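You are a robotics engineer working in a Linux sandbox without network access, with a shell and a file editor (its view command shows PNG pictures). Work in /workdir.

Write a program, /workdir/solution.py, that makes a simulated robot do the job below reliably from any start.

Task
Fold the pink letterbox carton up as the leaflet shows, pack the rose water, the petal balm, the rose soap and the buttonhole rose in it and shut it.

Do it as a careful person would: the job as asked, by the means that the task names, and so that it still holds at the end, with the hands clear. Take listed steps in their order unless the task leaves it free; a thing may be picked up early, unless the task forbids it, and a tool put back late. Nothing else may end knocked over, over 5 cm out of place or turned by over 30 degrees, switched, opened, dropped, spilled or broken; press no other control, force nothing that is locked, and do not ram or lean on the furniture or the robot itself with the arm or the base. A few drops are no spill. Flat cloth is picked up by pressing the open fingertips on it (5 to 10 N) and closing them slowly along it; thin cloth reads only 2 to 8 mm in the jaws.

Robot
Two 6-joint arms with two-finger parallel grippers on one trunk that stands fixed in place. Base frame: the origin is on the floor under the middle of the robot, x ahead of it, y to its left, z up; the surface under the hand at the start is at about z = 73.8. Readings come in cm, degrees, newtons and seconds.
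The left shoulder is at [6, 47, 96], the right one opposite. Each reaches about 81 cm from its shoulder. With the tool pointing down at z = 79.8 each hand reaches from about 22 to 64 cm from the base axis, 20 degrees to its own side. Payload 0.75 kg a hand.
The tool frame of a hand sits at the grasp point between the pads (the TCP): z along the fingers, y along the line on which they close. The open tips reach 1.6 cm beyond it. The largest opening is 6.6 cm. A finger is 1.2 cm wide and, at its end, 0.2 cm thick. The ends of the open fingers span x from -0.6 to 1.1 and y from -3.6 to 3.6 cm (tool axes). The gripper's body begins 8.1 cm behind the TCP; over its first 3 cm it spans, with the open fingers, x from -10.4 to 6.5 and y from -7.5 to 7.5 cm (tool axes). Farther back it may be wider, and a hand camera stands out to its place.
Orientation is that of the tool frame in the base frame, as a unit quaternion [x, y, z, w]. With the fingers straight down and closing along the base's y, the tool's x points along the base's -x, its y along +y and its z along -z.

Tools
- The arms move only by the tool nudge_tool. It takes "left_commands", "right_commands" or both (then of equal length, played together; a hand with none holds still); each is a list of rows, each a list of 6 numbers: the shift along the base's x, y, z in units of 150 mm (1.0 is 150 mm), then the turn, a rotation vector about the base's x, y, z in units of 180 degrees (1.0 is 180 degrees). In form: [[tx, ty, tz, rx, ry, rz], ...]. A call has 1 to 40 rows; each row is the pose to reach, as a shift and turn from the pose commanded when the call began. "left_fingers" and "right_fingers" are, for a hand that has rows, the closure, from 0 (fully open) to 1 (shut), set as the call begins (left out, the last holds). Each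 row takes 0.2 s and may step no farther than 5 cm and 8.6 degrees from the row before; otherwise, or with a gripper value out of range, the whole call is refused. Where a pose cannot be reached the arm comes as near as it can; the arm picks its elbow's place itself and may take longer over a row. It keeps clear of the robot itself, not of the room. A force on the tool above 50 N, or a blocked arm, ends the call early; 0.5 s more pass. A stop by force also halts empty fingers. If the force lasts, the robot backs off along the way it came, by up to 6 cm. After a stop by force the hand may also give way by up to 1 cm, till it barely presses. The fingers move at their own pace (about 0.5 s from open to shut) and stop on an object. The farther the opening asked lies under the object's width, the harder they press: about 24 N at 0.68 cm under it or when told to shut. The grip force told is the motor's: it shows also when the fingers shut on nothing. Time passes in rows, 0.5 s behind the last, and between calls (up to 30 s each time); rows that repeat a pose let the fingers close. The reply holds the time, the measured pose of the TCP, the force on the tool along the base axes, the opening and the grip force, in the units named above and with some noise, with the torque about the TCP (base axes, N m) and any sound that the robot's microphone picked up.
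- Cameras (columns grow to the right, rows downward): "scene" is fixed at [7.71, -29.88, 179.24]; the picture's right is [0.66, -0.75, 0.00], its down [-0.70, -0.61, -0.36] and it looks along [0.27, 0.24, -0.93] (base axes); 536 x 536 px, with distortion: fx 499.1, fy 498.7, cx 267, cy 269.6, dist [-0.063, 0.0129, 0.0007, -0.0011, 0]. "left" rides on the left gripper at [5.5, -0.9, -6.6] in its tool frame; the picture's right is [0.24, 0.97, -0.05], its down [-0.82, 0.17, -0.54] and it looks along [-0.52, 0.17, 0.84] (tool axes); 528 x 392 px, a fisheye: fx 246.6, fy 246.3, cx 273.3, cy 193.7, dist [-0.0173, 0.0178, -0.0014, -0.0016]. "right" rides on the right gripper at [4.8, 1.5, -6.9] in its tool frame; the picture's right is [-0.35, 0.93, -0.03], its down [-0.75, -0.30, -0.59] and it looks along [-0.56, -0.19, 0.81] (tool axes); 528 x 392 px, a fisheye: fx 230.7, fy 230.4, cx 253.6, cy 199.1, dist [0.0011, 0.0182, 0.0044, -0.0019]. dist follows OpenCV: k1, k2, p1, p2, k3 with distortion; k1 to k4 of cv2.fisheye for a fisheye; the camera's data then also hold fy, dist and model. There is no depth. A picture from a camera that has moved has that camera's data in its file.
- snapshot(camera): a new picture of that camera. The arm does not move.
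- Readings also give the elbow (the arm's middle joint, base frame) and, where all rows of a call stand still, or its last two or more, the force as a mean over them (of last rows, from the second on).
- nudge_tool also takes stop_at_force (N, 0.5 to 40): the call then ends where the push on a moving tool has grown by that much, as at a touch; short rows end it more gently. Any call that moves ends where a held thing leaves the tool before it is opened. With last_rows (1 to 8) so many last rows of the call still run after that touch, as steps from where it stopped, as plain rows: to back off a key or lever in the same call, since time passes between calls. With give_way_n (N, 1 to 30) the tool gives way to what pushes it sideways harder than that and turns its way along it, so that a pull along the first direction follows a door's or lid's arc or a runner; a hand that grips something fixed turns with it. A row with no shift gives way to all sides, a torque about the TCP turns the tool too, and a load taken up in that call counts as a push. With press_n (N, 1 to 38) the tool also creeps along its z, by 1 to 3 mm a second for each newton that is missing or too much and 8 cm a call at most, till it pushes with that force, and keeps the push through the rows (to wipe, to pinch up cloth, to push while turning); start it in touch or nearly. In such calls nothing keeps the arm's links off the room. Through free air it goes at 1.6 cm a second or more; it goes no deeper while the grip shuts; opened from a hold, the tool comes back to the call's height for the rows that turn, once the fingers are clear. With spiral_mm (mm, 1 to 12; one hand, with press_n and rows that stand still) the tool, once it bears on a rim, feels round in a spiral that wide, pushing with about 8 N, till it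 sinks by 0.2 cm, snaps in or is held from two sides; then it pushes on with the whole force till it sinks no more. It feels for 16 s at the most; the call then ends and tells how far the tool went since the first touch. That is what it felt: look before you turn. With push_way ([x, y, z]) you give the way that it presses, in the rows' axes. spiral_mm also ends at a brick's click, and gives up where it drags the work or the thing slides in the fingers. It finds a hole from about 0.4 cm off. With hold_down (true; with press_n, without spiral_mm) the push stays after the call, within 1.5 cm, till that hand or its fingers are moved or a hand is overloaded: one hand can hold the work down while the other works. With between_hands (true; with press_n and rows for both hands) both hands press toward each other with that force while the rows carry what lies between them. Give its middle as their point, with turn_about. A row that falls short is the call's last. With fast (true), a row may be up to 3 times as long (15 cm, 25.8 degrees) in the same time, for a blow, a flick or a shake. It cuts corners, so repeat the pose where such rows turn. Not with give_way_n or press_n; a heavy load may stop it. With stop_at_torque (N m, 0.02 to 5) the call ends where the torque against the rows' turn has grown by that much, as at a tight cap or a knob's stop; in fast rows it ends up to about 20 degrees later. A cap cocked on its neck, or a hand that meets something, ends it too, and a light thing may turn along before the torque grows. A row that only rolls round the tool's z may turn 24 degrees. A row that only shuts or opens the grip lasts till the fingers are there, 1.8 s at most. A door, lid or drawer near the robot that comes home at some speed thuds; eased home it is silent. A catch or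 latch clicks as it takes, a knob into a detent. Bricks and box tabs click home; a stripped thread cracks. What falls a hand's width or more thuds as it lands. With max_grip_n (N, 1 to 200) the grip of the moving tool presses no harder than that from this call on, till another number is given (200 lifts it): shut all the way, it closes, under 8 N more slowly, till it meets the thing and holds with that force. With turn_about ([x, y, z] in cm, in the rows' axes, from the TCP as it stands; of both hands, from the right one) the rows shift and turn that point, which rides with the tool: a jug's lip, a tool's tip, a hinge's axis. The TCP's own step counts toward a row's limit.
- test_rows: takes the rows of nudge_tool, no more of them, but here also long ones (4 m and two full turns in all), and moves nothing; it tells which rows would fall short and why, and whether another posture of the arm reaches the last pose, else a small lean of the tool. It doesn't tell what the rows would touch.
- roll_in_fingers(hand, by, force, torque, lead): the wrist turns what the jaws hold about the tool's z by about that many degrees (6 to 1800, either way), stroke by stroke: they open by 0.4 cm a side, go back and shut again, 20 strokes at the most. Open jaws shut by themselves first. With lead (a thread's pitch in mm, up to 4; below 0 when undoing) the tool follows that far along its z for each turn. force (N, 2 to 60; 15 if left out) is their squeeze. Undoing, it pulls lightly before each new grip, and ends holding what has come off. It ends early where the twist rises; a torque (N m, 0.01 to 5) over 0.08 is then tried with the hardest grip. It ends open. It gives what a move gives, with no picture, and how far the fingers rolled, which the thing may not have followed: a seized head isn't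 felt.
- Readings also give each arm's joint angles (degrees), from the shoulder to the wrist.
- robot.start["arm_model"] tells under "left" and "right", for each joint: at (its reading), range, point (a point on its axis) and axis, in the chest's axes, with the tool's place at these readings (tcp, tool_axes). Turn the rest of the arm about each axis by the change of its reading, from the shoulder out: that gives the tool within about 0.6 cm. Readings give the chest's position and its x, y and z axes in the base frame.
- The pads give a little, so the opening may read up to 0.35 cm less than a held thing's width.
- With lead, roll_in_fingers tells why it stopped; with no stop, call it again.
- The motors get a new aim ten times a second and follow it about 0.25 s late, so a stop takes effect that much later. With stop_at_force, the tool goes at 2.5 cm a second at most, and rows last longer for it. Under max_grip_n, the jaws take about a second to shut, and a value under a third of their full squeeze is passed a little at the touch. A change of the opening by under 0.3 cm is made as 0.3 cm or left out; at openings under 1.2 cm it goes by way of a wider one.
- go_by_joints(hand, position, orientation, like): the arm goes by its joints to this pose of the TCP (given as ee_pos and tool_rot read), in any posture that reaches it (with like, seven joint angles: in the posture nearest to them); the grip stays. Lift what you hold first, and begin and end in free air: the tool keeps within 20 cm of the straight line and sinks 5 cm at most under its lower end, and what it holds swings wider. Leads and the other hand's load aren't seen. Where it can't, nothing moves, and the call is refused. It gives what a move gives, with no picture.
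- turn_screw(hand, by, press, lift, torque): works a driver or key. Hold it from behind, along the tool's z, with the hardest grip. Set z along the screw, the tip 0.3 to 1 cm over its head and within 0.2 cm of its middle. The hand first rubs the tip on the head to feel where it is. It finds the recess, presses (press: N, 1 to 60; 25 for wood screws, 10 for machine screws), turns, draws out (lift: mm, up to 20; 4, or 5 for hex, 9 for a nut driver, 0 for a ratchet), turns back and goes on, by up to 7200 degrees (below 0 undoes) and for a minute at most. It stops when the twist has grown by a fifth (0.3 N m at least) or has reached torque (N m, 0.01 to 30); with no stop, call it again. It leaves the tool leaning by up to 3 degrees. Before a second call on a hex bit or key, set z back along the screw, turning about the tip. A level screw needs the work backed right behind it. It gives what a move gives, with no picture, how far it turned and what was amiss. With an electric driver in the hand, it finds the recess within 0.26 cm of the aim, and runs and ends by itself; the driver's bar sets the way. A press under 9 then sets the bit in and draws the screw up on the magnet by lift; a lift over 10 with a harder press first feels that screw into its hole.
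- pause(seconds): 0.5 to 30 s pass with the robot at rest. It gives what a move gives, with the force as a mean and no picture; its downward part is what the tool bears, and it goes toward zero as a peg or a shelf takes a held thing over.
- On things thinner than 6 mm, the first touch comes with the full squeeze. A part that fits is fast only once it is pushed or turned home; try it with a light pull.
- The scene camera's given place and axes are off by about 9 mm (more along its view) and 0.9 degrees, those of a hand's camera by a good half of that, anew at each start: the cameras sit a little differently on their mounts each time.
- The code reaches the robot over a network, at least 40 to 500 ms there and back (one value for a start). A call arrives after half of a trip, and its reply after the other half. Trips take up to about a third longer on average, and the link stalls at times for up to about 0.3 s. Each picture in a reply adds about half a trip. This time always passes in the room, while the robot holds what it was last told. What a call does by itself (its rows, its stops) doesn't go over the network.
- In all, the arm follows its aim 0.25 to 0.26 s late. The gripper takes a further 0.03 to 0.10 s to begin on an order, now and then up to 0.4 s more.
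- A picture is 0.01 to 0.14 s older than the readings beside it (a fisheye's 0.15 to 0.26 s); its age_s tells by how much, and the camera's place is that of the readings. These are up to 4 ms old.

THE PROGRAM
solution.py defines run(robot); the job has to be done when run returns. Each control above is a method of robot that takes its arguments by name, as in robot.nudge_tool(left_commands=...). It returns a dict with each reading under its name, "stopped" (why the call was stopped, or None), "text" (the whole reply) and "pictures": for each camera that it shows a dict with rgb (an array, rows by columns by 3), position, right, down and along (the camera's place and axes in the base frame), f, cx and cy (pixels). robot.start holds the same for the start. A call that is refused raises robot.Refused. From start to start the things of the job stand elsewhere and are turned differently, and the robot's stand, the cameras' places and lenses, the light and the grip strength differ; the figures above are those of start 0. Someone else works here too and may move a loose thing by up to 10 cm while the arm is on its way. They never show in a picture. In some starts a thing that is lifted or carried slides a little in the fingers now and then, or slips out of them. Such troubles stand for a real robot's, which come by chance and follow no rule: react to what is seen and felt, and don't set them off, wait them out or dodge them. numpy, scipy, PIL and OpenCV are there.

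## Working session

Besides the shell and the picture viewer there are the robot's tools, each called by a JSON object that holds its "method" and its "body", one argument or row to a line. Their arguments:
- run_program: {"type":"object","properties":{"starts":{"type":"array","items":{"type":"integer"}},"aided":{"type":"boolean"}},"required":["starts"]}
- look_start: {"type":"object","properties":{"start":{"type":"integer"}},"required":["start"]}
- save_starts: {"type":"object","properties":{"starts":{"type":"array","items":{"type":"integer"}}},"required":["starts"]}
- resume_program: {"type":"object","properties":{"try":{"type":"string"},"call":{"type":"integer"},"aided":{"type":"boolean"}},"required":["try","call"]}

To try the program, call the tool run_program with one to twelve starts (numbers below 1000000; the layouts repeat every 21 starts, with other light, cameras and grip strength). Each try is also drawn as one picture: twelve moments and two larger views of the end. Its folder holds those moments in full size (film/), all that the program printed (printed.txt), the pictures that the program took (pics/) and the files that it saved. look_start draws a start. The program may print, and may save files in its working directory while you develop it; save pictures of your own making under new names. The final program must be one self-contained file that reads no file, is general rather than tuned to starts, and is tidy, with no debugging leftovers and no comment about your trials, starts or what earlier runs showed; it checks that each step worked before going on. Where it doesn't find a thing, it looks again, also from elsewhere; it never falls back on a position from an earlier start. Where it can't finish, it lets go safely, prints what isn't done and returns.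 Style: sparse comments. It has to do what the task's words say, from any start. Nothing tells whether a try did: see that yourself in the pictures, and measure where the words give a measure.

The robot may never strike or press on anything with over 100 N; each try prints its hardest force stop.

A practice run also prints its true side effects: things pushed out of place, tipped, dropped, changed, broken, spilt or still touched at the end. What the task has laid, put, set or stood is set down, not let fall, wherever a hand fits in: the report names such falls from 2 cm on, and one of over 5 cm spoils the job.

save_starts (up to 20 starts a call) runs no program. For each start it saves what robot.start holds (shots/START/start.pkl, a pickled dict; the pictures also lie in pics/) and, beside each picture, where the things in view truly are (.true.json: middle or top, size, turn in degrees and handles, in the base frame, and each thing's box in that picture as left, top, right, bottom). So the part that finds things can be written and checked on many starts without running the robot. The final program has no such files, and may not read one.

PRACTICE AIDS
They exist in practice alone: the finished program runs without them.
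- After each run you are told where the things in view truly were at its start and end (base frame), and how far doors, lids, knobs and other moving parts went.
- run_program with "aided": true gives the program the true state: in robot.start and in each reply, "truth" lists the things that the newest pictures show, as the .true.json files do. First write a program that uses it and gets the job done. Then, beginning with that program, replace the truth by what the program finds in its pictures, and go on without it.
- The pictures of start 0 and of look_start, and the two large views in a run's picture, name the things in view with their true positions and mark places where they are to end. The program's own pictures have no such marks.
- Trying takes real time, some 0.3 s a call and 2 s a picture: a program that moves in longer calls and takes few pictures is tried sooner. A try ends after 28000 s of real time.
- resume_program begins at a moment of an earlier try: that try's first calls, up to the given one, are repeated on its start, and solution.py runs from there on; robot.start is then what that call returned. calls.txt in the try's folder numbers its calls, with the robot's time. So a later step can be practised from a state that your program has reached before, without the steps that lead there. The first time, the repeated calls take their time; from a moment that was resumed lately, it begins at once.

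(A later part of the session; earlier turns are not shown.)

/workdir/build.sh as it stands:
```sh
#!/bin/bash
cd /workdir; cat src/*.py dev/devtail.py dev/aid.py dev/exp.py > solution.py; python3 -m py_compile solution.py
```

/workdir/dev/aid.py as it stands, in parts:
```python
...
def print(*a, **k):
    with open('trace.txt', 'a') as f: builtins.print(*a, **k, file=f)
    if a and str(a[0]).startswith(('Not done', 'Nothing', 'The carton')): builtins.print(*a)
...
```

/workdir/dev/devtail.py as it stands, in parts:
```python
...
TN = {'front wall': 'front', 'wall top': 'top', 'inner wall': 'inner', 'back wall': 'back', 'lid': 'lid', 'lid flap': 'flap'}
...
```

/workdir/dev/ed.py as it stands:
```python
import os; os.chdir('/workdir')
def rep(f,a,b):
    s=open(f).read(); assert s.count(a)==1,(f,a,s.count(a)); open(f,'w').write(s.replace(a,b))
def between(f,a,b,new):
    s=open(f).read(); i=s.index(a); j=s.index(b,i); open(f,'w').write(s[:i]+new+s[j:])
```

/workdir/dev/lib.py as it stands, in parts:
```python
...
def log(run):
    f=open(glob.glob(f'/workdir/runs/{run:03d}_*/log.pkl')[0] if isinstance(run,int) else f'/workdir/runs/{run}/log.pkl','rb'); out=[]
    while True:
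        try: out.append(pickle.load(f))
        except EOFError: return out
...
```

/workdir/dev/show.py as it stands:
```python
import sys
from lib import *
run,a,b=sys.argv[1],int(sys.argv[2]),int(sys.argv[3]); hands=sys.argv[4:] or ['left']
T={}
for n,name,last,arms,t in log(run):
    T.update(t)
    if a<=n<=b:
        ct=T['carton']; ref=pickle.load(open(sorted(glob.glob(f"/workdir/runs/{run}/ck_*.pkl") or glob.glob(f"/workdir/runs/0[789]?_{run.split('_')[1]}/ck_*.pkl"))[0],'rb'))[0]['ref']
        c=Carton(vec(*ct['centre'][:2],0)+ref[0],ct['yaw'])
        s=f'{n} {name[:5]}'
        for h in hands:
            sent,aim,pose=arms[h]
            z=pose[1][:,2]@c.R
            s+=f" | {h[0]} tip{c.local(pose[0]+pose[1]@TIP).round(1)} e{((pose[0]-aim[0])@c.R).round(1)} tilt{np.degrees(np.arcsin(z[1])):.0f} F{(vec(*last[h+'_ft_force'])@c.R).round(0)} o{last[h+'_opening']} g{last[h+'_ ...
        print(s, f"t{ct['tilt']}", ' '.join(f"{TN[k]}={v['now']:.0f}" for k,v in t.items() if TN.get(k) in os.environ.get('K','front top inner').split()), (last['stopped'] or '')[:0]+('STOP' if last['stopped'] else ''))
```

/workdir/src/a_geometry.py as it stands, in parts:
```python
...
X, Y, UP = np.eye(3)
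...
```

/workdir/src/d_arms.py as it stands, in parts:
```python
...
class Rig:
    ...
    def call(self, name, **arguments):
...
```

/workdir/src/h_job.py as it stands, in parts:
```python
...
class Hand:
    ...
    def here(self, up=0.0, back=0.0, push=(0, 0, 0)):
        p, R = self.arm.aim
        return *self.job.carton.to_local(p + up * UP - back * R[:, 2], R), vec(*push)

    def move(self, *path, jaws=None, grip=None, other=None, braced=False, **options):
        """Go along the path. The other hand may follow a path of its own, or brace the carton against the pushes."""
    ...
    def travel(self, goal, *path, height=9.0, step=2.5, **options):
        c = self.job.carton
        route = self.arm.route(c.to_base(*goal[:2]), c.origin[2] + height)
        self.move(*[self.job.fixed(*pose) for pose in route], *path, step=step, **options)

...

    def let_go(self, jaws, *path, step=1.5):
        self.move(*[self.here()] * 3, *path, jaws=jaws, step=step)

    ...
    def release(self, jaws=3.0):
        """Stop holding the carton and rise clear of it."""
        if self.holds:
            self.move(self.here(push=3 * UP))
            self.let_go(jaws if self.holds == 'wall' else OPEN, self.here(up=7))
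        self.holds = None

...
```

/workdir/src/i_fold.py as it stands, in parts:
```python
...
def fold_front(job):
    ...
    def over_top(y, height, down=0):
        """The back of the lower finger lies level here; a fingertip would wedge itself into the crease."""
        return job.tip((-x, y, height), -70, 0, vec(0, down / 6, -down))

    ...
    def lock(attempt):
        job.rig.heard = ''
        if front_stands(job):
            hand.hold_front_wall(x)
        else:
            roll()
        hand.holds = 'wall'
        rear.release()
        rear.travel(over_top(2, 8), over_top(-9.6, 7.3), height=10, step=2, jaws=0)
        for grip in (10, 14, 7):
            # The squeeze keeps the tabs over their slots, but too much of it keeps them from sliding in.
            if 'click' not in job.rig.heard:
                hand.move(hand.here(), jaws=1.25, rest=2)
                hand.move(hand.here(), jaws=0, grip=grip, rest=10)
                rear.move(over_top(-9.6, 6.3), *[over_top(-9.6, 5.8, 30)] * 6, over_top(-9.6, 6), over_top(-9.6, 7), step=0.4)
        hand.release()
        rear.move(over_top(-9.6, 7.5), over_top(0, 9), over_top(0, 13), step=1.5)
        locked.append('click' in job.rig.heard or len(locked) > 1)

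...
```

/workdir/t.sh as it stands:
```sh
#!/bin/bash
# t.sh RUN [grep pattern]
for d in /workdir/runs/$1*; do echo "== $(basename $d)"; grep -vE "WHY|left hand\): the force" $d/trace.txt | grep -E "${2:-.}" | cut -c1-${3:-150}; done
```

{"method": "resume_program", "body": {
  "try": "088_start7",
  "call": 171,
  "aided": true
}}

```text
start 7: the program ran to its end; ended at 452 s after 30 calls; force stops 0; side effects: giftbox front is still touched; giftbox inner is still touched; picture: runs/095_start7/film.png
truly, at the start (base frame, cm): pink letterbox carton middle [40.9, -14.8, 74.7], turned -11.0 degrees; rose water middle [56.4, 27.9, 75.8], turned 93.0 degrees; pink letterbox carton inside top [40.9, -14.6, 74.8], turned -11.0 degrees; petal balm middle [33.7, 30.3, 75.8], turned 159.0 degrees; rose soap middle [31.5, -52.2, 75.7], turned -176.0 degrees; buttonhole rose middle [54.8, -52.4, 77.1], turned -68.0 degrees; pink letterbox carton left lid wing middle [33.4, 8.5, 74.7], turned to 0.0 degrees (shut 90.0, open 0.0); pink letterbox carton left back ear middle [30.3, -1.8, 74.7], turned to 0.0 degrees (shut 90.0, open 0.0); pink letterbox carton lid middle [44.8, 6.0, 74.7], turned to 0.0 degrees (shut 90.0, open 0.0); pink letterbox carton back wall middle [42.9, -4.1, 74.7], turned to -0.0 degrees (shut 90.0, open 0.0); pink letterbox carton inner wall middle [37.8, -31.2, 74.7], turned to -0.0 degrees (shut 90.0, open 0.0); pink letterbox carton wall top middle [38.3, -28.4, 74.7], turned to -0.0 degrees (shut 90.0, open 0.0); pink letterbox carton lid flap middle [46.7, 15.7, 74.7], turned to 0.0 degrees (shut 90.0, open 0.0); pink letterbox carton front wall middle [38.9, -25.4, 74.7], turned to -0.0 degrees (shut 90.0, open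 0.0); pink letterbox carton left front ear middle [26.3, -23.0, 74.7], turned to -0.0 degrees (shut 90.0, open 0.0); pink letterbox carton left side middle [28.3, -12.4, 74.7], turned to 0.0 degrees (shut 90.0, open 0.0)
truly, at the end (base frame, cm): pink letterbox carton middle [42.2, -7.5, 78.9], turned 1.0 degrees; rose water middle [51.1, 35.2, 75.8], turned 139.0 degrees; pink letterbox carton inside top [42.2, -7.3, 79.0], turned 1.0 degrees; rose soap middle [31.5, -52.2, 75.7], turned -176.0 degrees; buttonhole rose middle [54.8, -52.4, 77.1], turned -68.0 degrees; pink letterbox carton inner wall middle [42.0, -13.2, 83.5], turned to 92.4 degrees (shut 90.0, open 0.0); pink letterbox carton wall top middle [41.9, -14.8, 85.6], turned to 51.4 degrees (shut 90.0, open 0.0); pink letterbox carton front wall middle [42.1, -15.4, 82.8], turned to 86.5 degrees (shut 90.0, open 0.0); pink letterbox carton right side middle [52.2, -6.9, 82.4], turned to 88.5 degrees (shut 90.0, open 0.0); pink letterbox carton left side middle [31.8, -7.4, 80.7], turned to 88.5 degrees (shut 90.0, open 0.0); pink letterbox carton left back ear middle [29.8, 2.5, 79.0], turned to -40.2 degrees (shut 90.0, open 0.0); pink letterbox carton left front ear middle [34.9, -15.1, 82.2], turned to 89.3 degrees (shut 90.0, open 0.0); pink letterbox carton back wall middle [42.1, 3.2, 77.4], turned to 2.0 degrees (shut 90.0, open 0.0); pink letterbox carton right back ear middle [53.8, 3.2, 80.9], turned to -37.0 degrees (shut 90.0, open 0.0); pink letterbox carton lid middle [41.9, 13.4, 76.4], turned to 1.5 degrees (shut 90.0, open 0.0); pink letterbox carton left lid wing middle [30.2, 13.5, 75.5], turned to 1.4 degrees (shut 90.0, open 0.0)
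truly, parts that move: pink letterbox carton left lid wing turns from 90 (shut) to 0 (open) degrees: 0 at the start, 0 to 1.4 on the way, 1.4 at the end; pink letterbox carton left back ear turns from 90 (shut) to 0 (open) degrees: 0 at the start, -40.2 to 0 on the way, -40.2 at the end; pink letterbox carton lid turns from 90 (shut) to 0 (open) degrees: 0 at the start, 0 to 1.5 on the way, 1.5 at the end; pink letterbox carton back wall turns from 90 (shut) to 0 (open) degrees: -0 at the start, -1 to 2 on the way, 2 at the end; pink letterbox carton inner wall turns from 90 (shut) to 0 (open) degrees: -0 at the start, -0 to 120.4 on the way, 92.4 at the end; pink letterbox carton wall top turns from 90 (shut) to 0 (open) degrees: -0 at the start, -0 to 72.2 on the way, 51.4 at the end; pink letterbox carton lid flap turns from 90 (shut) to 0 (open) degrees: 0 at the start, 0 to 0 on the way, 0 at the end; pink letterbox carton front wall turns from 90 (shut) to 0 (open) degrees: -0 at the start, -0 to 90.5 on the way, 86.5 at the end
```

```bash
cd /workdir/dev && export OMP_NUM_THREADS=1 OPENBLAS_NUM_THREADS=1; ../t.sh 095; python3 show.py 095_start7 179 199 right left | cut -c1-230; ls ../runs/095_start7/pics
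```

```text
== 095_start7
resumed /workdir/runs/088_start7/ck_171.pkl
  !! 175 {'stopped in row 2 (right hand)': 'the held thing left the tool; the commanded pose is now the measured one'}
451s lock the front [201] c42.2,-7.5 y1 tilt10 back=2 front=86 inner=92 fe-=89 side-=88 fe+=90 side+=88 top=51 a0.25  ERR [-0.14  0.53] -0.7
179 nudge | r tip[ 6.7 -7.8  1.8] e[-0.1  0.  -0.2] tilt-0 F[-9. -9.  2.] o0.8 g33.1 | l tip[-0.3  6.5  7. ] e[-0.3  0.  -0.5] tilt-35 F[-2.  1. -4.] o6.58 g0.0 t0 inner=118 top=61 front=90 
180 nudge | r tip[ 6.7 -7.8  1.8] e[-0.1  0.  -0.2] tilt-0 F[-9. -7.  2.] o0.8 g32.7 | l tip[-6.9 -9.4  6.7] e[-0.   0.2 -0.6] tilt-70 F[-5.  9.  5.] o0.0 g25.4 t0 inner=118 top=61 front=90 
181 nudge | r tip[ 6.6 -7.7  1.8] e[-0.1  0.  -0.2] tilt-0 F[-3. -2. -1.] o1.29 g3.6 | l tip[-6.9 -9.3  6.7] e[ 0.   0.2 -0.6] tilt-70 F[-7. 10.  4.] o0.0 g25.7 t0 inner=116 top=57 front=90 
182 nudge | r tip[ 6.7 -7.8  1.8] e[-0.1  0.  -0.2] tilt-0 F[-3. -2. -1.] o0.84 g14.6 | l tip[-6.8 -9.4  6.7] e[ 0.   0.2 -0.6] tilt-70 F[-7.  9.  4.] o0.0 g25.5 t1 inner=120 top=59 front=90 
183 nudge | r tip[ 6.7 -7.7  1.8] e[-0.1  0.  -0.2] tilt-0 F[-2. -2.  0.] o1.29 g1.1 | l tip[-6.9 -9.3  6.7] e[ 0.   0.2 -0.6] tilt-70 F[-7. 10.  5.] o0.0 g25.7 t0 inner=116 top=58 front=90 
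184 nudge | r tip[ 6.7 -7.8  1.8] e[-0.1  0.  -0.2] tilt-0 F[-1. -1. -0.] o0.88 g7.5 | l tip[-6.8 -9.4  6.7] e[ 0.   0.2 -0.6] tilt-70 F[-7. 10.  4.] o0.0 g25.6 t0 inner=120 top=59 front=90 
185 nudge | r tip[ 6.7 -7.9  1.8] e[-0.1 -0.  -0.2] tilt-0 F[-1. -1. -1.] o0.88 g7.3 | l tip[-7.  -9.5  6. ] e[-0.1  0.1  0.3] tilt-70 F[-6.  5. 34.] o0.0 g25.2 t0 inner=116 top=64 front=90 
189 nudge | r tip[ 6.7 -7.8  1.8] e[-0.1 -0.  -0.2] tilt-0 F[-2. -1.  1.] o0.88 g7.1 | l tip[-7.1 -9.4  6.2] e[-0.2  0.1 -0.7] tilt-70 F[ 5. -6. -7.] o0.0 g25.5 t0 inner=116 top=64 front=90 
190 nudge | r tip[ 6.6 -7.9  1.8] e[-0.  -0.1 -0.2] tilt-0 F[ 1. -0.  0.] o0.88 g6.9 | l tip[ -7.2 -10.4   6.1] e[-0.1  0.   0.3] tilt-70 F[-11.  12.  37.] o0.0 g24.8 t0 inner=113 top=67 front=90 
191 nudge | r tip[ 6.6 -7.9  1.8] e[-0.  -0.1 -0.2] tilt-0 F[ 1. -0.  3.] o0.88 g7.0 | l tip[ -7.3 -10.3   6.1] e[-0.2  0.1 -0.9] tilt-70 F[ 7. -9. -7.] o0.0 g26.4 t0 inner=113 top=67 front=90 
192 nudge | r tip[ 6.6 -7.9  1.8] e[-0.  -0.1 -0.2] tilt-0 F[ 0. -0. -0.] o0.88 g6.8 | l tip[-6.9 -8.6  5.9] e[0.1 0.2 0.1] tilt-70 F[-8.  6. 34.] o0.0 g25.6 t0 inner=110 top=70 front=90 
193 nudge | r tip[ 6.6 -7.9  1.8] e[-0.  -0.1 -0.2] tilt-0 F[-0. -1.  3.] o0.88 g7.5 | l tip[-6.9 -8.5  6.3] e[ 0.1  0.2 -0.7] tilt-70 F[ 8. -9. -7.] o0.0 g26.1 t0 inner=109 top=71 front=90 
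194 nudge | r tip[ 6.6 -7.9  1.8] e[-0.  -0.1 -0.2] tilt-0 F[ 1. -0.  0.] o0.88 g7.7 | l tip[-7.  -8.1  5.9] e[0.  0.1 0.1] tilt-70 F[-3.  0. 30.] o0.0 g25.6 t0 inner=108 top=72 front=90 
195 nudge | r tip[ 6.6 -7.9  1.8] e[-0.  -0.1 -0.2] tilt-0 F[-1. -1.  3.] o0.88 g7.7 | l tip[-6.9 -8.   6.3] e[ 0.   0.2 -0.7] tilt-70 F[  7. -10.  -7.] o0.0 g25.4 t0 inner=108 top=72 front=90 
196 nudge | r tip[ 6.6 -7.9  1.8] e[-0.  -0.1 -0.2] tilt-0 F[ 0. -0.  3.] o0.88 g7.1 | l tip[-7.  -8.   6.3] e[ 0.   0.2 -0.7] tilt-70 F[  7. -10.  -8.] o0.0 g25.8 t0 inner=108 top=72 front=90 
197 nudge | r tip[ 5.4 -7.   8.5] e[-0.2 -0.1 -0.5] tilt-1 F[-2. -1. -6.] o3.04 g1.4 | l tip[-7.9 -6.3  6.5] e[ 0.1  0.2 -0.5] tilt-70 F[ 4. -8. -5.] o0.0 g25.5 t17 inner=96 top=53 front=87 
198 nudge | r tip[ 6.4 -6.5  8.6] e[-0.2 -0.1 -0.4] tilt-1 F[-2. -1. -5.] o3.04 g0.9 | l tip[-6.3  2.5 12.7] e[ 0.1  0.1 -0.3] tilt-70 F[ 6. -6. -6.] o0.0 g26.2 t10 inner=92 top=51 front=86 
207_right.json
207_right.png
223_scene.json
223_scene.png
224_left.json
224_left.png
225_right.json
225_right.png
237_scene.json
237_scene.png
238_left.json
238_left.png
239_right.json
239_right.png
```

```bash
cd /workdir && python3 - <<'P'
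import cv2,numpy as np
d='runs/095_start7/pics/'
s=cv2.imread(d+'223_scene.png'); l=cv2.imread(d+'224_left.png'); r=cv2.imread(d+'225_right.png')
s=cv2.resize(s[100:400,130:430],None,fx=784/300,fy=784/300,interpolation=cv2.INTER_CUBIC)
cv2.imwrite('v/a.png',np.hstack([s,np.vstack([l,r])]))
P
```

```text
(no output)
```

View /workdir/v/a.png

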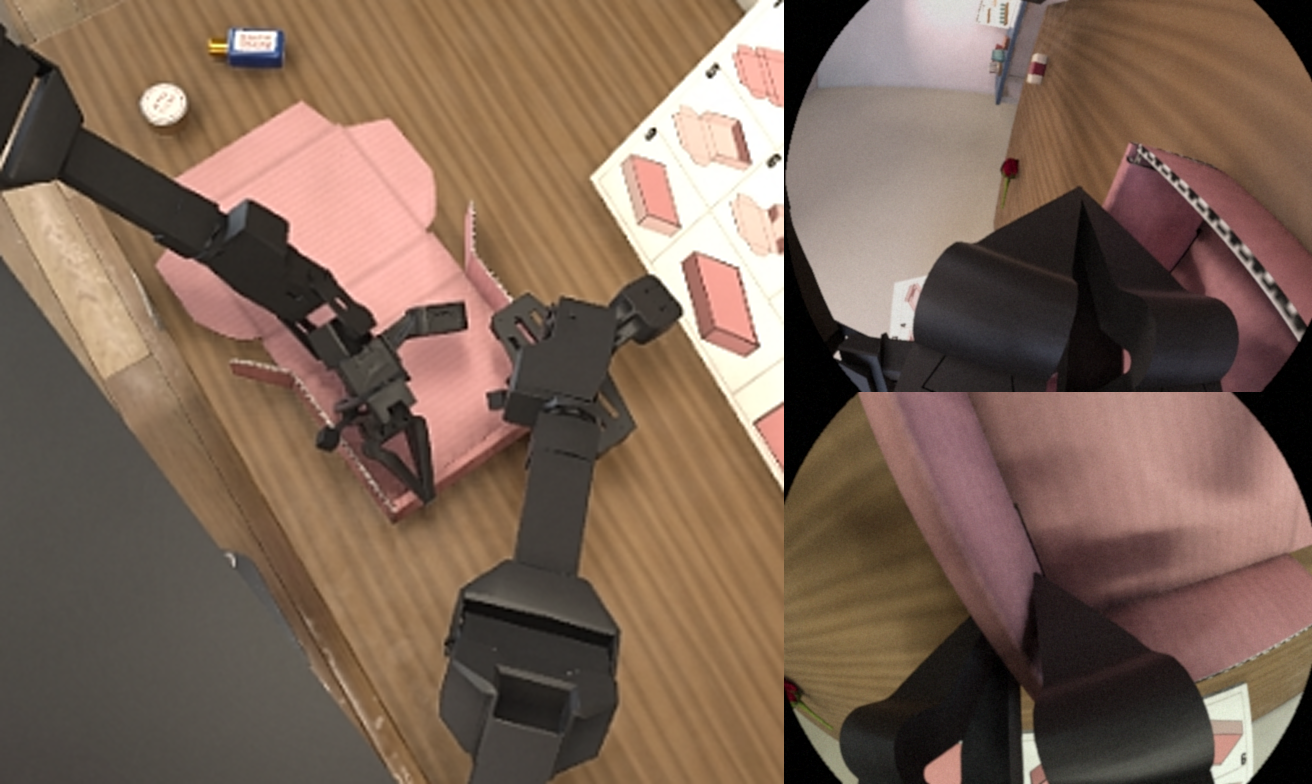

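```bash
cd /workdir && python3 - <<'P'
import sys; sys.path.insert(0,'/workdir/dev')
from ed import *
between('src/i_fold.py',"        rear.release()\n        rear.travel(over_top(2, 8)","        locked.append(","""        hand.ease_grip(6)
        rear.release()
        rear.travel(over_top(2, 8), over_top(-9.3, 7.3), height=10, step=2, jaws=0)
        rear.move(over_top(-9.3, 6.3), over_top(-9.3, 5.8, 30), step=0.4)
        for _ in range(8):
            if 'click' not in job.rig.heard:
                rear.move(over_top(-9.3, 5.8, 30), rest=7)
        hand.release()
        rear.move(over_top(-9.3, 6), over_top(-9.3, 7.5), over_top(0, 9), over_top(0, 13), step=1.5)
""")
rep('src/h_job.py',"    def let_go(",'''    def ease_grip(self, grip):
        """Lessen the squeeze; where the gripper leaves so small a change out, by way of a wider opening."""
        self.move(self.here(), jaws=0, grip=grip, rest=3)
        for _ in range(3):
            if self.arm.squeeze > grip + 3:
                self.move(self.here(), jaws=self.arm.opening + 0.4, rest=2)
                self.move(self.here(), jaws=0, grip=grip + 1, rest=10)

    def let_go(''')
P
./build.sh
```

```text
(no output)
```

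{"method": "resume_program", "body": {
  "try": "088_start7",
  "call": 171,
  "aided": true
}}

```text
start 7: the program ran to its end; ended at 444 s after 25 calls; force stops 0; side effects: none; picture: runs/096_start7/film.png
truly, at the start (base frame, cm): pink letterbox carton middle [40.9, -14.8, 74.7], turned -11.0 degrees; rose water middle [56.4, 27.9, 75.8], turned 93.0 degrees; pink letterbox carton inside top [40.9, -14.6, 74.8], turned -11.0 degrees; petal balm middle [33.7, 30.3, 75.8], turned 159.0 degrees; rose soap middle [31.5, -52.2, 75.7], turned -176.0 degrees; buttonhole rose middle [54.8, -52.4, 77.1], turned -68.0 degrees; pink letterbox carton left lid wing middle [33.4, 8.5, 74.7], turned to 0.0 degrees (shut 90.0, open 0.0); pink letterbox carton left back ear middle [30.3, -1.8, 74.7], turned to 0.0 degrees (shut 90.0, open 0.0); pink letterbox carton lid middle [44.8, 6.0, 74.7], turned to 0.0 degrees (shut 90.0, open 0.0); pink letterbox carton back wall middle [42.9, -4.1, 74.7], turned to -0.0 degrees (shut 90.0, open 0.0); pink letterbox carton inner wall middle [37.8, -31.2, 74.7], turned to -0.0 degrees (shut 90.0, open 0.0); pink letterbox carton wall top middle [38.3, -28.4, 74.7], turned to -0.0 degrees (shut 90.0, open 0.0); pink letterbox carton lid flap middle [46.7, 15.7, 74.7], turned to 0.0 degrees (shut 90.0, open 0.0); pink letterbox carton front wall middle [38.9, -25.4, 74.7], turned to -0.0 degrees (shut 90.0, open 0.0); pink letterbox carton left front ear middle [26.3, -23.0, 74.7], turned to -0.0 degrees (shut 90.0, open 0.0); pink letterbox carton left side middle [28.3, -12.4, 74.7], turned to 0.0 degrees (shut 90.0, open 0.0)
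truly, at the end (base frame, cm): pink letterbox carton middle [42.5, -5.6, 74.7], turned -3.0 degrees; rose water middle [51.1, 35.2, 75.8], turned 139.0 degrees; pink letterbox carton inside top [42.5, -5.5, 74.9], turned -3.0 degrees; rose soap middle [31.5, -52.2, 75.7], turned -176.0 degrees; buttonhole rose middle [54.8, -52.4, 77.1], turned -68.0 degrees; pink letterbox carton wall top middle [42.2, -13.5, 80.0], turned to 88.2 degrees (shut 90.0, open 0.0); pink letterbox carton inner wall middle [42.2, -13.1, 77.4], turned to 91.0 degrees (shut 90.0, open 0.0); pink letterbox carton front wall middle [42.2, -13.8, 77.4], turned to 89.5 degrees (shut 90.0, open 0.0); pink letterbox carton left side middle [32.3, -5.2, 77.4], turned to 89.1 degrees (shut 90.0, open 0.0); pink letterbox carton right side middle [52.7, -6.1, 77.4], turned to 89.1 degrees (shut 90.0, open 0.0); pink letterbox carton left back ear middle [30.9, 5.0, 77.3], turned to -40.2 degrees (shut 90.0, open 0.0); pink letterbox carton back wall middle [43.0, 5.2, 74.7], turned to -0.1 degrees (shut 90.0, open 0.0); pink letterbox carton right back ear middle [54.9, 4.0, 77.3], turned to -37.0 degrees (shut 90.0, open 0.0); pink letterbox carton left lid wing middle [31.7, 16.3, 74.7], turned to 0.0 degrees (shut 90.0, open 0.0); pink letterbox carton lid middle [43.5, 15.5, 74.7], turned to 0.1 degrees (shut 90.0, open 0.0); leaflet middle [75.0, -20.1, 87.8], turned -101.0 degrees
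truly, parts that move: pink letterbox carton left lid wing turns from 90 (shut) to 0 (open) degrees: 0 at the start, 0 to 0 on the way, 0 at the end; pink letterbox carton left back ear turns from 90 (shut) to 0 (open) degrees: 0 at the start, -40.2 to 0 on the way, -40.2 at the end; pink letterbox carton lid turns from 90 (shut) to 0 (open) degrees: 0 at the start, 0 to 0.1 on the way, 0.1 at the end; pink letterbox carton back wall turns from 90 (shut) to 0 (open) degrees: -0 at the start, -0.5 to -0 on the way, -0.1 at the end; pink letterbox carton inner wall turns from 90 (shut) to 0 (open) degrees: -0 at the start, -0 to 118.6 on the way, 91 at the end; pink letterbox carton wall top turns from 90 (shut) to 0 (open) degrees: -0 at the start, -0 to 88.2 on the way, 88.2 at the end; pink letterbox carton lid flap turns from 90 (shut) to 0 (open) degrees: 0 at the start, 0 to 0 on the way, 0 at the end; pink letterbox carton front wall turns from 90 (shut) to 0 (open) degrees: -0 at the start, -0 to 90.4 on the way, 89.5 at the end
```

```bash
cd /workdir/dev && export OMP_NUM_THREADS=1 OPENBLAS_NUM_THREADS=1; ../t.sh 096; python3 show.py 096_start7 176 199 right left | cut -c1-230
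```

```text
== 096_start7
resumed /workdir/runs/088_start7/ck_171.pkl
  !! 175 {'stopped in row 2 (right hand)': 'the held thing left the tool; the commanded pose is now the measured one'}
  !! 192 {'heard': 'click, click'}
443s lock the front [196] c42.5,-5.6 y-3 front=90 inner=91 fe-=90 side-=89 fe+=90 side+=89 top=88 a0.47 
176 nudge | r tip[ 6.7 -7.2  1.8] e[-0.2  0.1 -0.3] tilt-8 F[-9. -9.  5.] o2.9 g1.1 | l tip[0.1 6.2 0.7] e[ 0.  -0.2  0.1] tilt-35 F[ 3. -2. 16.] o6.58 g0.3 t0 inner=96 top=62 front=88 
177 nudge | r tip[ 6.6 -7.8  1.9] e[-0.1  0.  -0.1] tilt0 F[-11.  -8.   1.] o0.8 g33.4 | l tip[0.1 6.2 0.7] e[ 0.1 -0.2  0.1] tilt-36 F[ 3. -2. 15.] o6.61 g0.3 t0 inner=119 top=61 front=90 
178 nudge | r tip[ 6.7 -7.8  1.9] e[-0.1  0.  -0.1] tilt-0 F[-1. -0.  2.] o0.88 g7.0 | l tip[0.1 6.2 0.7] e[ 0.1 -0.2  0.1] tilt-36 F[ 2. -2. 16.] o6.61 g1.0 t0 inner=118 top=61 front=90 
179 nudge | r tip[ 6.7 -7.8  1.9] e[-0.1  0.  -0.1] tilt-0 F[-2. -1.  4.] o0.88 g7.5 | l tip[0.1 6.1 0.7] e[ 0.1 -0.2  0.1] tilt-35 F[-3.  5.  6.] o6.61 g1.2 t0 inner=118 top=61 front=90 
180 nudge | r tip[ 6.7 -7.8  1.9] e[-0.1  0.  -0.1] tilt-0 F[-3. -2.  7.] o0.88 g6.7 | l tip[-0.2  6.4  7.1] e[-0.2 -0.  -0.5] tilt-35 F[-2.  1. -5.] o6.58 g0.1 t0 inner=118 top=61 front=90 
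181 nudge | r tip[ 6.7 -7.8  1.9] e[-0.1  0.  -0.1] tilt-0 F[-2. -0.  6.] o0.88 g7.1 | l tip[-7.1 -9.1  6.7] e[-0.2  0.2 -0.6] tilt-70 F[-7.  9.  4.] o0.0 g25.8 t0 inner=118 top=61 front=90 
182 nudge | r tip[ 6.7 -7.9  1.8] e[-0.   0.  -0.2] tilt-0 F[-0. -1.  1.] o0.88 g6.9 | l tip[-7.1 -9.3  6.1] e[-0.2  0.   0.2] tilt-70 F[-7.  9. 35.] o0.0 g25.1 t0 inner=117 top=62 front=90 
183 nudge | r tip[ 6.7 -7.9  1.8] e[-0.   0.  -0.2] tilt-0 F[-0. -0.  1.] o0.88 g6.7 | l tip[-7.1 -9.3  6. ] e[-0.2  0.1  0.2] tilt-70 F[-7.  8. 34.] o0.0 g24.9 t0 inner=116 top=64 front=90 
184 nudge | r tip[ 6.6 -8.   1.8] e[-0.1 -0.  -0.2] tilt-0 F[-0. -0.  2.] o0.88 g7.4 | l tip[-7.2 -9.1  6. ] e[-0.2  0.1  0.2] tilt-70 F[-6.  7. 34.] o0.0 g25.2 t0 inner=114 top=66 front=90 
185 nudge | r tip[ 6.6 -8.   1.8] e[-0.1 -0.  -0.2] tilt-0 F[-0. -0.  2.] o0.88 g6.6 | l tip[-7.2 -9.1  6. ] e[-0.2  0.1  0.2] tilt-70 F[-6.  6. 33.] o0.0 g25.2 t0 inner=112 top=68 front=90 
186 nudge | r tip[ 6.6 -8.   1.8] e[-0.1 -0.  -0.2] tilt-0 F[-1. -0.  1.] o0.88 g7.7 | l tip[-7.2 -9.2  6. ] e[-0.2  0.   0.2] tilt-70 F[-6.  6. 33.] o0.0 g25.3 t0 inner=111 top=69 front=90 
187 nudge | r tip[ 6.6 -8.   1.8] e[-0.1 -0.  -0.2] tilt-0 F[ 0. -2.  1.] o0.88 g7.6 | l tip[-7.2 -9.1  6. ] e[-0.2  0.1  0.2] tilt-70 F[-6.  6. 34.] o0.0 g25.8 t0 inner=108 top=72 front=90 
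188 nudge | r tip[ 6.6 -8.   1.8] e[-0.1 -0.  -0.2] tilt-0 F[-1. -1.  2.] o0.88 g7.6 | l tip[-7.2 -9.1  5.9] e[-0.2  0.1  0.1] tilt-70 F[-6.  5. 33.] o0.0 g25.8 t0 inner=106 top=74 front=90 
189 nudge | r tip[ 6.6 -8.   1.8] e[-0.1 -0.  -0.2] tilt-0 F[-0. -2.  1.] o0.88 g7.2 | l tip[-7.2 -9.1  5.9] e[-0.2  0.1  0.1] tilt-70 F[-5.  6. 32.] o0.0 g25.4 t0 inner=104 top=76 front=90 
190 nudge | r tip[ 6.6 -8.   1.8] e[-0.  -0.  -0.2] tilt-0 F[-1. -1.  1.] o0.91 g7.5 | l tip[-7.2 -9.1  5.9] e[-0.2  0.1  0.1] tilt-70 F[-5.  6. 32.] o0.0 g25.6 t0 inner=102 top=78 front=90 
191 nudge | r tip[ 6.7 -7.9  1.8] e[-0.1 -0.  -0.2] tilt-0 F[-8. -8. -3.] o0.91 g8.1 | l tip[-7.1 -9.2  5.9] e[-0.2  0.1  0.1] tilt-70 F[-6.  5. 33.] o0.0 g25.5 t0 inner=102 top=79 front=90 
192 nudge | r tip[ 6.7 -8.   8.8] e[-0.1 -0.1 -0.2] tilt-0 F[-2. -2. -4.] o3.01 g0.1 | l tip[-7.  -9.2  5.8] e[-0.2  0.1 -0. ] tilt-70 F[-6.  6. 33.] o0.0 g25.3 t0 inner=93 top=87 front=90 
193 nudge | r tip[ 6.7 -8.   8.8] e[-0.1 -0.1 -0.2] tilt-0 F[-1. -1. -5.] o3.01 g0.0 | l tip[-6.8  0.2 12.8] e[ 0.   0.2 -0.2] tilt-70 F[ 6. -7. -5.] o0.0 g25.9 t0 inner=91 top=88 front=90 
```

```bash
cd /workdir && python3 - <<'P'
import sys; sys.path.insert(0,'/workdir/dev')
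from ed import *
between('src/i_fold.py',"        hand.ease_grip(6)\n","        hand.release()\n        rear.move(over_top(-9.3, 6),","""        rear.release()
        rear.travel(over_top(2, 8), over_top(-9.3, 7.3), height=10, step=2, jaws=0)
        hand.ease_grip(6)
        rear.move(over_top(-9.3, 6.3), over_top(-9.3, 5.8, 28), other=[hand.here(), hand.here(push=-12 * UP)], step=0.4)
        for _ in range(6):
            # Between the pads the tabs only creep into their slots; once they are in, they snap home as the jaws open.
            if 'click' not in job.rig.heard:
                job.rig.call('pause', seconds=4)
""")
P
./build.sh
```

```text
(no output)
```

{"method": "resume_program", "body": {
  "try": "088_start5",
  "call": 215,
  "aided": true
}}

```text
start 5: the program ran to its end; ended at 513 s after 19 calls; force stops 0; side effects: none; picture: runs/097_start5/film.png
truly, at the start (base frame, cm): pink letterbox carton middle [46.7, 16.4, 75.1], turned -176.0 degrees; rose water middle [43.8, 45.6, 76.3], turned -16.0 degrees; pink letterbox carton inside top [46.7, 16.2, 75.2], turned -176.0 degrees; petal balm middle [42.4, -26.8, 76.2], turned 101.0 degrees; rose soap middle [34.4, 42.5, 76.1], turned -104.0 degrees; buttonhole rose middle [68.0, -11.1, 77.6], turned -90.0 degrees; pink letterbox carton right lid wing middle [36.5, -5.8, 75.1], turned to 0.0 degrees (shut 90.0, open 0.0); pink letterbox carton right back ear middle [34.7, 4.8, 75.1], turned to 0.0 degrees (shut 90.0, open 0.0); pink letterbox carton lid middle [48.2, -4.7, 75.1], turned to 0.0 degrees (shut 90.0, open 0.0); pink letterbox carton back wall middle [47.4, 5.6, 75.1], turned to -0.0 degrees (shut 90.0, open 0.0); pink letterbox carton lid flap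 middle [48.9, -14.5, 75.1], turned to 0.0 degrees (shut 90.0, open 0.0); pink letterbox carton inner wall middle [45.5, 33.1, 75.1], turned to -0.0 degrees (shut 90.0, open 0.0); pink letterbox carton wall top middle [45.7, 30.2, 75.1], turned to -0.0 degrees (shut 90.0, open 0.0); pink letterbox carton right side middle [33.9, 15.5, 75.1], turned to 0.0 degrees (shut 90.0, open 0.0); pink letterbox carton right front ear middle [33.1, 26.2, 75.1], turned to -0.0 degrees (shut 90.0, open 0.0); pink letterbox carton front wall middle [45.9, 27.2, 75.1], turned to -0.0 degrees (shut 90.0, open 0.0)
truly, at the end (base frame, cm): pink letterbox carton middle [44.4, 7.1, 75.1], turned 180.0 degrees; rose water middle [43.8, 45.6, 76.3], turned -16.0 degrees; pink letterbox carton inside top [44.4, 6.9, 75.3], turned 180.0 degrees; petal balm middle [52.5, -36.4, 76.2], turned 80.0 degrees; rose soap middle [34.4, 42.5, 76.1], turned -104.0 degrees; buttonhole rose middle [60.6, -26.6, 77.6], turned -24.0 degrees; pink letterbox carton back wall middle [44.4, -3.7, 75.1], turned to -0.0 degrees (shut 90.0, open 0.0); pink letterbox carton inner wall middle [44.4, 17.7, 82.4], turned to 17.2 degrees (shut 90.0, open 0.0); pink letterbox carton left front ear middle [51.7, 15.1, 77.8], turned to 86.2 degrees (shut 90.0, open 0.0); pink letterbox carton right back ear middle [32.3, -3.0, 77.7], turned to -39.5 degrees (shut 90.0, open 0.0); pink letterbox carton wall top middle [44.4, 18.5, 79.6], turned to 39.4 degrees (shut 90.0, open 0.0); pink letterbox carton left back ear middle [56.4, -3.1, 77.7], turned to -36.8 degrees (shut 90.0, open 0.0); pink letterbox carton right side middle [34.2, 7.1, 77.8], turned to 88.3 degrees (shut 90.0, open 0.0); pink letterbox carton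 left side middle [54.6, 7.1, 77.8], turned to 88.6 degrees (shut 90.0, open 0.0); pink letterbox carton front wall middle [44.4, 16.9, 77.2], turned to 51.4 degrees (shut 90.0, open 0.0); pink letterbox carton lid middle [44.4, -14.0, 75.1], turned to 0.0 degrees (shut 90.0, open 0.0)
truly, parts that move: pink letterbox carton right lid wing turns from 90 (shut) to 0 (open) degrees: 0 at the start, 0 to 0 on the way, 0 at the end; pink letterbox carton right back ear turns from 90 (shut) to 0 (open) degrees: 0 at the start, -72.7 to 1.4 on the way, -39.5 at the end; pink letterbox carton lid turns from 90 (shut) to 0 (open) degrees: 0 at the start, 0 to 0 on the way, 0 at the end; pink letterbox carton back wall turns from 90 (shut) to 0 (open) degrees: -0 at the start, -0 to 0.9 on the way, -0 at the end; pink letterbox carton lid flap turns from 90 (shut) to 0 (open) degrees: 0 at the start, 0 to 0 on the way, 0 at the end; pink letterbox carton inner wall turns from 90 (shut) to 0 (open) degrees: -0 at the start, -0 to 41.2 on the way, 17.2 at the end; pink letterbox carton wall top turns from 90 (shut) to 0 (open) degrees: -0 at the start, -0 to 71 on the way, 39.4 at the end; pink letterbox carton right side turns from 90 (shut) to 0 (open) degrees: 0 at the start, 0 to 159.2 on the way, 88.3 at the end
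```

```bash
cd /workdir/dev && export OMP_NUM_THREADS=1 OPENBLAS_NUM_THREADS=1; ../t.sh 097; python3 show.py 097_start5 219 245 left right | cut -c1-230; grep -v "GIFT ERR" ../runs/088_start1/trace.txt | grep -vE "CHECKP|level|side" | sed -n 1,42p | cut -c1-140
```

```text
== 097_start5
resumed /workdir/runs/088_start5/ck_215.pkl
lock the front wall: the inner wall does not go in
513s lock the front [234] c44.4,7.1 y180 front=51 inner=17 side-=89 fe+=86 side+=88 top=39 a0.47 
219 nudge | l tip[-7.2 -6.8  5.7] e[-0.5  0.6  3.6] tilt-6 F[ 19. -16.  30.] o2.72 g0.1 | r tip[-0.   6.3  0.5] e[ 0.  -0.1 -0.1] tilt-35 F[ 3.  4. 16.] o6.6 g0.0 t0 inner=41 top=54 front=92 
220 nudge | l tip[-7.3 -6.7  5.6] e[-0.6  1.2  3.7] tilt2 F[ 17. -11.  26.] o0.0 g24.7 | r tip[-0.   6.3  0.5] e[ 0.  -0.1 -0. ] tilt-35 F[ 3.  3. 16.] o6.6 g0.1 t0 inner=30 top=66 front=91 
221 nudge | l tip[-7.3 -6.7  5.6] e[-0.6  1.2  3.7] tilt2 F[ 20. -12.  27.] o0.0 g24.5 | r tip[-0.   6.3  0.5] e[ 0.  -0.1 -0. ] tilt-35 F[ 3.  4. 16.] o6.6 g0.0 t0 inner=30 top=68 front=91 
222 nudge | l tip[-7.3 -6.7  5.5] e[-0.6  1.2  3.6] tilt3 F[15. -9. 26.] o0.0 g24.1 | r tip[-0.   6.3  0.5] e[ 0.  -0.1 -0. ] tilt-35 F[ 3.  4. 16.] o6.6 g0.0 t0 inner=30 top=70 front=91 
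223 nudge | l tip[-7.3 -6.7  5.5] e[-0.6  1.2  3.6] tilt3 F[14. -8. 24.] o0.0 g24.9 | r tip[-0.   6.3  0.5] e[ 0. -0. -0.] tilt-35 F[ 6.  7. 19.] o6.6 g0.1 t0 inner=30 top=71 front=91 
224 nudge | l tip[-7.5 -6.5  6.2] e[-0.2  0.2  0.7] tilt3 F[ 7. -4. -1.] o0.0 g24.6 | r tip[0.  6.3 0.5] e[ 0. -0. -0.] tilt-35 F[ 7.  8. 23.] o6.6 g0.0 t0 inner=23 top=54 front=90 
225 nudge | l tip[-7.7 -6.5  6.2] e[-0.5  0.2  0.7] tilt3 F[-6.  3. -2.] o6.59 g0.0 | r tip[-0.   6.3  0.5] e[ 0. -0. -0.] tilt-35 F[ 7.  7. 22.] o6.6 g0.0 t0 inner=25 top=58 front=90 
226 nudge | l tip[-7.1 -6.8 15.3] e[ 0.   0.  -0.2] tilt2 F[ 2. -1. -6.] o6.6 g0.1 | r tip[0.1 6.3 0.5] e[ 0. -0.  0.] tilt-35 F[ 5.  6. 21.] o6.6 g0.0 t0 inner=17 top=39 
227 go_by | l tip[-6.8 -6.9 15.4] e[ 0.2 -0.1 -0.1] tilt2 F[ 6. -5. -1.] o6.6 g0.1 | r tip[0.1 6.2 0.5] e[ 0. -0.  0.] tilt-35 F[ 4.  6. 20.] o6.6 g0.0 t0 inner=17 top=39 
228 nudge | l tip[-6.8 -6.9 15.4] e[ 0.2 -0.1 -1.1] tilt2 F[ 9. -6. -2.] o6.6 g0.1 | r tip[-0.   6.2  0.5] e[-0.1 -0.1  0.1] tilt-35 F[7. 8. 3.] o6.6 g0.1 t0 inner=17 top=39 
229 nudge | l tip[-6.8 -6.9 15.4] e[ 0.2 -0.1 -1.1] tilt2 F[10. -5. -2.] o6.6 g0.1 | r tip[-0.   6.2  0.6] e[-0.1 -0.2  0.1] tilt-35 F[5. 6. 3.] o6.6 g0.1 t0 inner=17 top=39 
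230 nudge | l tip[-6.8 -6.9 15.4] e[ 0.2 -0.1 -1.1] tilt2 F[ 9. -6. -2.] o6.6 g0.0 | r tip[ 0.   7.6 10.1] e[-0.1  0.  -0.2] tilt-35 F[ 1.  1. -5.] o6.6 g0.1 t0 inner=17 top=39 front=51 
231 go_by | l tip[-6.8 -6.9 15.4] e[ 0.2 -0.1 -1.1] tilt2 F[ 9. -6. -2.] o6.6 g0.0 | r tip[ 0.2  7.8 10. ] e[ 0.1  0.2 -0.3] tilt-34 F[-1. -2. -0.] o6.6 g0.0 t0 inner=17 top=39 front=51 
cal 20 [ 4.2  6.3 14.4] (array([ 0.11, -0.44, 74.65]), np.float64(-0.42405228577507614))
  [54]  rose at [ 59.4 -15.6] 32 err [-0.5  0.6]
  [66]  balm at [ 35.9 -21.8] 0 err [-0.6  0. ]
170s slide the cart [90] c42.8,6.2 y177  a0.71 
187s slide the cart [100] c42.7,5.8 y-179  a0.74 
411s lift the front [185] c42.1,6.0 y-174 front=38 inner=5 top=24 a0.60 
  ease 7.0 0.88
  !! 195 {'heard': 'click, click'}
  [209]  balm at [ 42.2 -34.1] 0 err [-0.6 -0.2]
make room: the jaws shut to 0.0 cm
  [223]  balm at [ 36.5 -32.6] 0 err [-0.7  0.1]
  !! 232 {'heard': 'thud, thud'}
581s slide the cart [278] c41.7,-0.1 y177  a0.54  ERR [ 0.46 -0.05] 0.1
589s slide the cart [283] c41.7,-0.1 y177  a0.57  ERR [0.33 0.14] 0.2
598s slide the cart [288] c42.9,0.8 y173  a0.58 
605s fold a back ea [292] c42.9,0.8 y173  a0.56  ERR [ 0.41 -0.02] 0.1
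650s fold a back ea [312] c43.1,0.8 y174 be-=95 a0.54 
709s raise the back [334] c43.1,0.8 y173 back=36 lid=27 flap=-3 a0.52  ERR flap=8/-3 lid=20/27
729s bend a wing in [343] c43.1,0.8 y173 back=37 lid=27 flap=-6 wing+=68 a0.52  ERR [0.31 0.06] 0.7
752s bend a wing in [352] c43.0,0.7 y173 back=35 wing-=68 lid=27 a0.50 
775s bend the flap  [361] c43.0,0.8 y173 back=1 lid=8 flap=68 a0.48 
794s crease a wing [367] c43.0,0.8 y173 wing-=93 lid=6 a0.41  ERR [0.41 0.06] 0.1
811s crease a wing [373] c43.2,0.9 y174 lid=5 wing+=89 a0.46 
876s pack [415] c43.0,1.2 y174  a0.49  ERR [ 0.31 -0.06] 0.1
  [450] water at [32.6 52.3] 176 err [1. 0.]
pack: the petal balm is not to be seen
965s pack [471] c43.0,1.2 y174  a0.48  ERR [ 0.37 -0.05] 0.1
pack: the petal balm is not to be seen
1022s pack [510] c43.0,1.2 y174  a0.49  ERR [ 0.37 -0.05] 0.1
  [544]  soap at [40.1 61.6] 36 err [ 0.3 -0.1]
  [557]  rose at [ 55.7 -31.9] 28 err [-0.9  0.4]
pack: the petal balm is not to be seen
  LIMIT 571 right reach 60.6 lo [51. 48. 13.  1. 86. 60.] hi [ 51.  57.  41.   1. 108.  60.]
pack: the petal balm is not to be seen
  [650]  soap at [37.9  4. ] 80 err [-0.1  0.1]
  [653]  soap at [37.9  3.7] 80 err [-0.1 -0.2]
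pack: the petal balm is not to be seen
pack: the petal balm is not to be seen
  [746]  soap at [37.7  3.8] 88 err [-0.5 -0.2]
  [748]  soap at [38.   4.1] 84 err [-0.2  0.1]
pack: the petal balm is not to be seen
1446s pack [768] c42.3,1.3 y174  a0.48  ERR [ 0.3  -0.22] 0.2
```

```bash
cd /workdir/dev && export OMP_NUM_THREADS=1 OPENBLAS_NUM_THREADS=1; python3 show.py 097_start5 215 219 left | cut -c1-130; for r in 092_start16:176:179:left 094_start7:172:175:right 096_start7:172:176:right; do IFS=: read a b c d <<< $r; python3 show.py $a $b $c $d | cut -c1-130; done; head -3 ../runs/088_start5/trace.txt; grep -n "def roll()" -B18 -A22 ../runs/088_start5/solution.py | grep -vE "^[0-9]+-$" | cut -c1-170 | sed -n 14,42p
```

```text
216 nudge | l tip[ -6.3 -20.7   4.5] e[ 0.1 -0.3 -0. ] tilt47 F[ 5. -0.  3.] o3.61 g0.0 t0 inner=6 top=16 front=40 
217 nudge | l tip[-6.7 -7.6  5.9] e[-0.1 -0.5 -0.1] tilt48 F[10. -8.  6.] o3.61 g0.0 t0 inner=13 top=35 front=91 
218 nudge | l tip[-7.1 -7.   5.6] e[-0.5 -0.4  2.9] tilt1 F[ 26. -27.  32.] o3.35 g0.1 t0 inner=37 top=56 front=92 
219 nudge | l tip[-7.2 -6.8  5.7] e[-0.5  0.6  3.6] tilt-6 F[ 19. -16.  30.] o2.72 g0.1 t0 inner=41 top=54 front=92 
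176 nudge | l tip[ -6.9 -20.    4.6] e[-0.1 -0.1 -0. ] tilt48 F[ 8. -2.  4.] o3.62 g0.1 t0 inner=31 top=7 front=40 
177 nudge | l tip[-7.  -7.3  5.9] e[-0.2 -0.3 -0.1] tilt48 F[ 7. -7.  5.] o3.62 g0.3 t0 inner=46 top=13 front=90 
178 nudge | l tip[-6.8 -6.5  2.6] e[ 0.  -0.1 -0.1] tilt0 F[ 10. -12.   8.] o3.5 g3.5 t0 inner=116 top=23 front=90 
179 nudge | l tip[-6.8 -7.   2.4] e[-0.   0.3  0.2] tilt-8 F[ 11. -12.  10.] o2.98 g4.1 t0 inner=118 top=31 front=90 
172 nudge | r tip[  6.8 -20.3   4.3] e[-0.1 -0.1 -0.1] tilt48 F[-7. -2.  2.] o3.6 g0.1 t0 inner=3 top=28 front=37 
173 nudge | r tip[ 7.1 -7.4  6.1] e[ 0.2 -0.3  0. ] tilt48 F[-7. -6.  6.] o3.64 g0.6 t0 inner=6 top=45 front=88 
174 nudge | r tip[ 7.  -6.5  2.7] e[ 0.1 -0.  -0. ] tilt-0 F[-8. -8.  7.] o3.6 g0.9 t0 inner=71 top=66 front=90 
175 nudge | r tip[ 7.  -7.   2.4] e[0.1 0.3 0.3] tilt-7 F[-7. -9.  8.] o2.9 g0.8 t0 inner=85 top=66 front=90 
172 nudge | r tip[  6.7 -20.4   4.3] e[-0.1 -0.1 -0.1] tilt48 F[-7. -2.  2.] o3.6 g0.1 t0 inner=3 top=28 front=37 
173 nudge | r tip[ 7.1 -7.3  6.1] e[ 0.2 -0.2  0. ] tilt48 F[-8. -5.  6.] o3.64 g0.7 t0 inner=7 top=46 front=89 
174 nudge | r tip[ 6.8 -6.7  2.5] e[-0.  -0.1 -0.2] tilt-1 F[-5. -6.  6.] o3.67 g1.7 t0 inner=77 top=64 front=88 
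175 nudge | r tip[ 6.8 -7.1  2. ] e[-0.1  0.2 -0.2] tilt-6 F[10.  9.  3.] o2.9 g0.9 t0 inner=94 top=61 front=89 STOP
176 nudge | r tip[ 6.7 -7.2  1.8] e[-0.2  0.1 -0.3] tilt-8 F[-9. -9.  5.] o2.9 g1.1 t0 inner=96 top=62 front=88 
cal 20 [2.4 3.  4.8] (array([-0.58,  0.37, 74.95]), np.float64(0.4907974313687191))
  [52]  rose at [ 67.5 -10.9] 0 err [ 0.1 -0.2]
make room: the jaws shut to 0.03 cm
```

```bash
cd /workdir/dev && export OMP_NUM_THREADS=1 OPENBLAS_NUM_THREADS=1; python3 - <<'P'
from lib import *
for n,name,last,arms,t in log('097_start5'):
    if 216<=n<=226: print(n,{TN[k]:round(v['now'],1) for k,v in t.items() if k in TN}, last['left_moment'], t.get('carton',{}).get('centre'))
P
ls ../runs/097_start5 ../runs/097_start5/film ../runs/097_start5/pics
```

```text
216 {'back ear+': -39.5, 'lid': -0.0, 'back': 0.0, 'side+': 84.1, 'back ear-': -36.8, 'inner': 6.3, 'top': 16.3, 'front': 39.6, 'front ear-': 85.3, 'side-': 83.9} [-0.1, 0.11, -0.16] [44.3, 7.1, 75.1]
217 {'back ear+': -39.5, 'lid': -0.0, 'back': 0.0, 'side+': 83.6, 'back ear-': -36.8, 'inner': 13.4, 'top': 35.3, 'front': 91.3, 'front ear-': 100.1, 'side-': 83.7} [-0.16, 0.18, -0.33] [44.3, 7.1, 75.1]
218 {'back ear+': -39.5, 'lid': -0.0, 'back': 0.0, 'side+': 84.0, 'back ear-': -36.8, 'inner': 36.7, 'top': 55.7, 'front': 91.8, 'front ear-': 105.8, 'side-': 84.0} [-0.44, 0.35, -0.41] [44.3, 7.0, 75.1]
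219 {'back ear+': -39.5, 'lid': -0.0, 'back': 0.0, 'side+': 84.4, 'back ear-': -36.8, 'inner': 41.2, 'top': 54.3, 'front': 91.6, 'front ear-': 105.4, 'side-': 84.5} [-0.4, 0.23, -0.19] [44.3, 7.0, 75.1]
220 {'back ear+': -39.5, 'lid': -0.0, 'back': 0.0, 'side+': 86.3, 'back ear-': -36.8, 'inner': 30.5, 'top': 65.9, 'front': 91.0, 'front ear-': 104.6, 'side-': 86.5} [-0.13, 0.23, -0.04] [44.3, 7.0, 75.1]
221 {'back ear+': -39.5, 'lid': -0.0, 'back': 0.0, 'side+': 87.0, 'back ear-': -36.8, 'inner': 30.0, 'top': 68.0, 'front': 91.0, 'front ear-': 104.7, 'side-': 87.2} [-0.12, 0.17, -0.02] [44.3, 7.0, 75.1]
222 {'back ear+': -39.5, 'lid': -0.0, 'back': 0.0, 'side+': 87.8, 'back ear-': -36.8, 'inner': 29.6, 'top': 70.4, 'front': 90.9, 'front ear-': 104.6, 'side-': 88.1} [-0.18, 0.2, 0.01] [44.3, 7.0, 75.1]
223 {'back ear+': -39.5, 'lid': -0.0, 'back': 0.0, 'side+': 88.0, 'back ear-': -36.8, 'inner': 29.6, 'top': 71.0, 'front': 90.9, 'front ear-': 104.5, 'side-': 88.3} [-0.07, 0.18, 0.02] [44.3, 7.0, 75.1]
224 {'back ear+': -39.5, 'lid': -0.0, 'back': 0.0, 'side+': 88.3, 'back ear-': -36.8, 'inner': 22.8, 'top': 53.6, 'front': 90.4, 'front ear-': 90.0, 'side-': 88.6} [-0.07, -0.11, 0.01] [44.3, 7.0, 75.1]
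225 {'back ear+': -39.5, 'lid': -0.0, 'back': 0.0, 'side+': 88.3, 'back ear-': -36.8, 'inner': 25.1, 'top': 58.0, 'front': 90.4, 'front ear-': 90.0, 'side-': 88.6} [0.05, 0.11, -0.02] [44.3, 7.0, 75.1]
226 {'back ear+': -39.5, 'lid': -0.0, 'back': 0.0, 'side+': 88.3, 'back ear-': -36.8, 'front ear+': 86.0, 'inner': 17.2, 'top': 39.4, 'front ear-': 86.2, 'side-': 88.6} [-0.06, -0.19, -0.03] [44.4, 7.0, 75.1]
../runs/097_start5:
calls.txt
film
film.png
log.pkl
looks.pkl
pics
printed.txt
solution.py
trace.txt

../runs/097_start5/film:
00_0s.png
01_27s.png
02_49s.png
03_78s.png
04_123s.png
05_167s.png
06_202s.png
07_252s.png
08_304s.png
09_385s.png
10_451s.png
11_513s.png

../runs/097_start5/pics:
252_right.json
252_right.png
270_scene.json
270_scene.png
271_left.json
271_left.png
272_right.json
272_right.png
```

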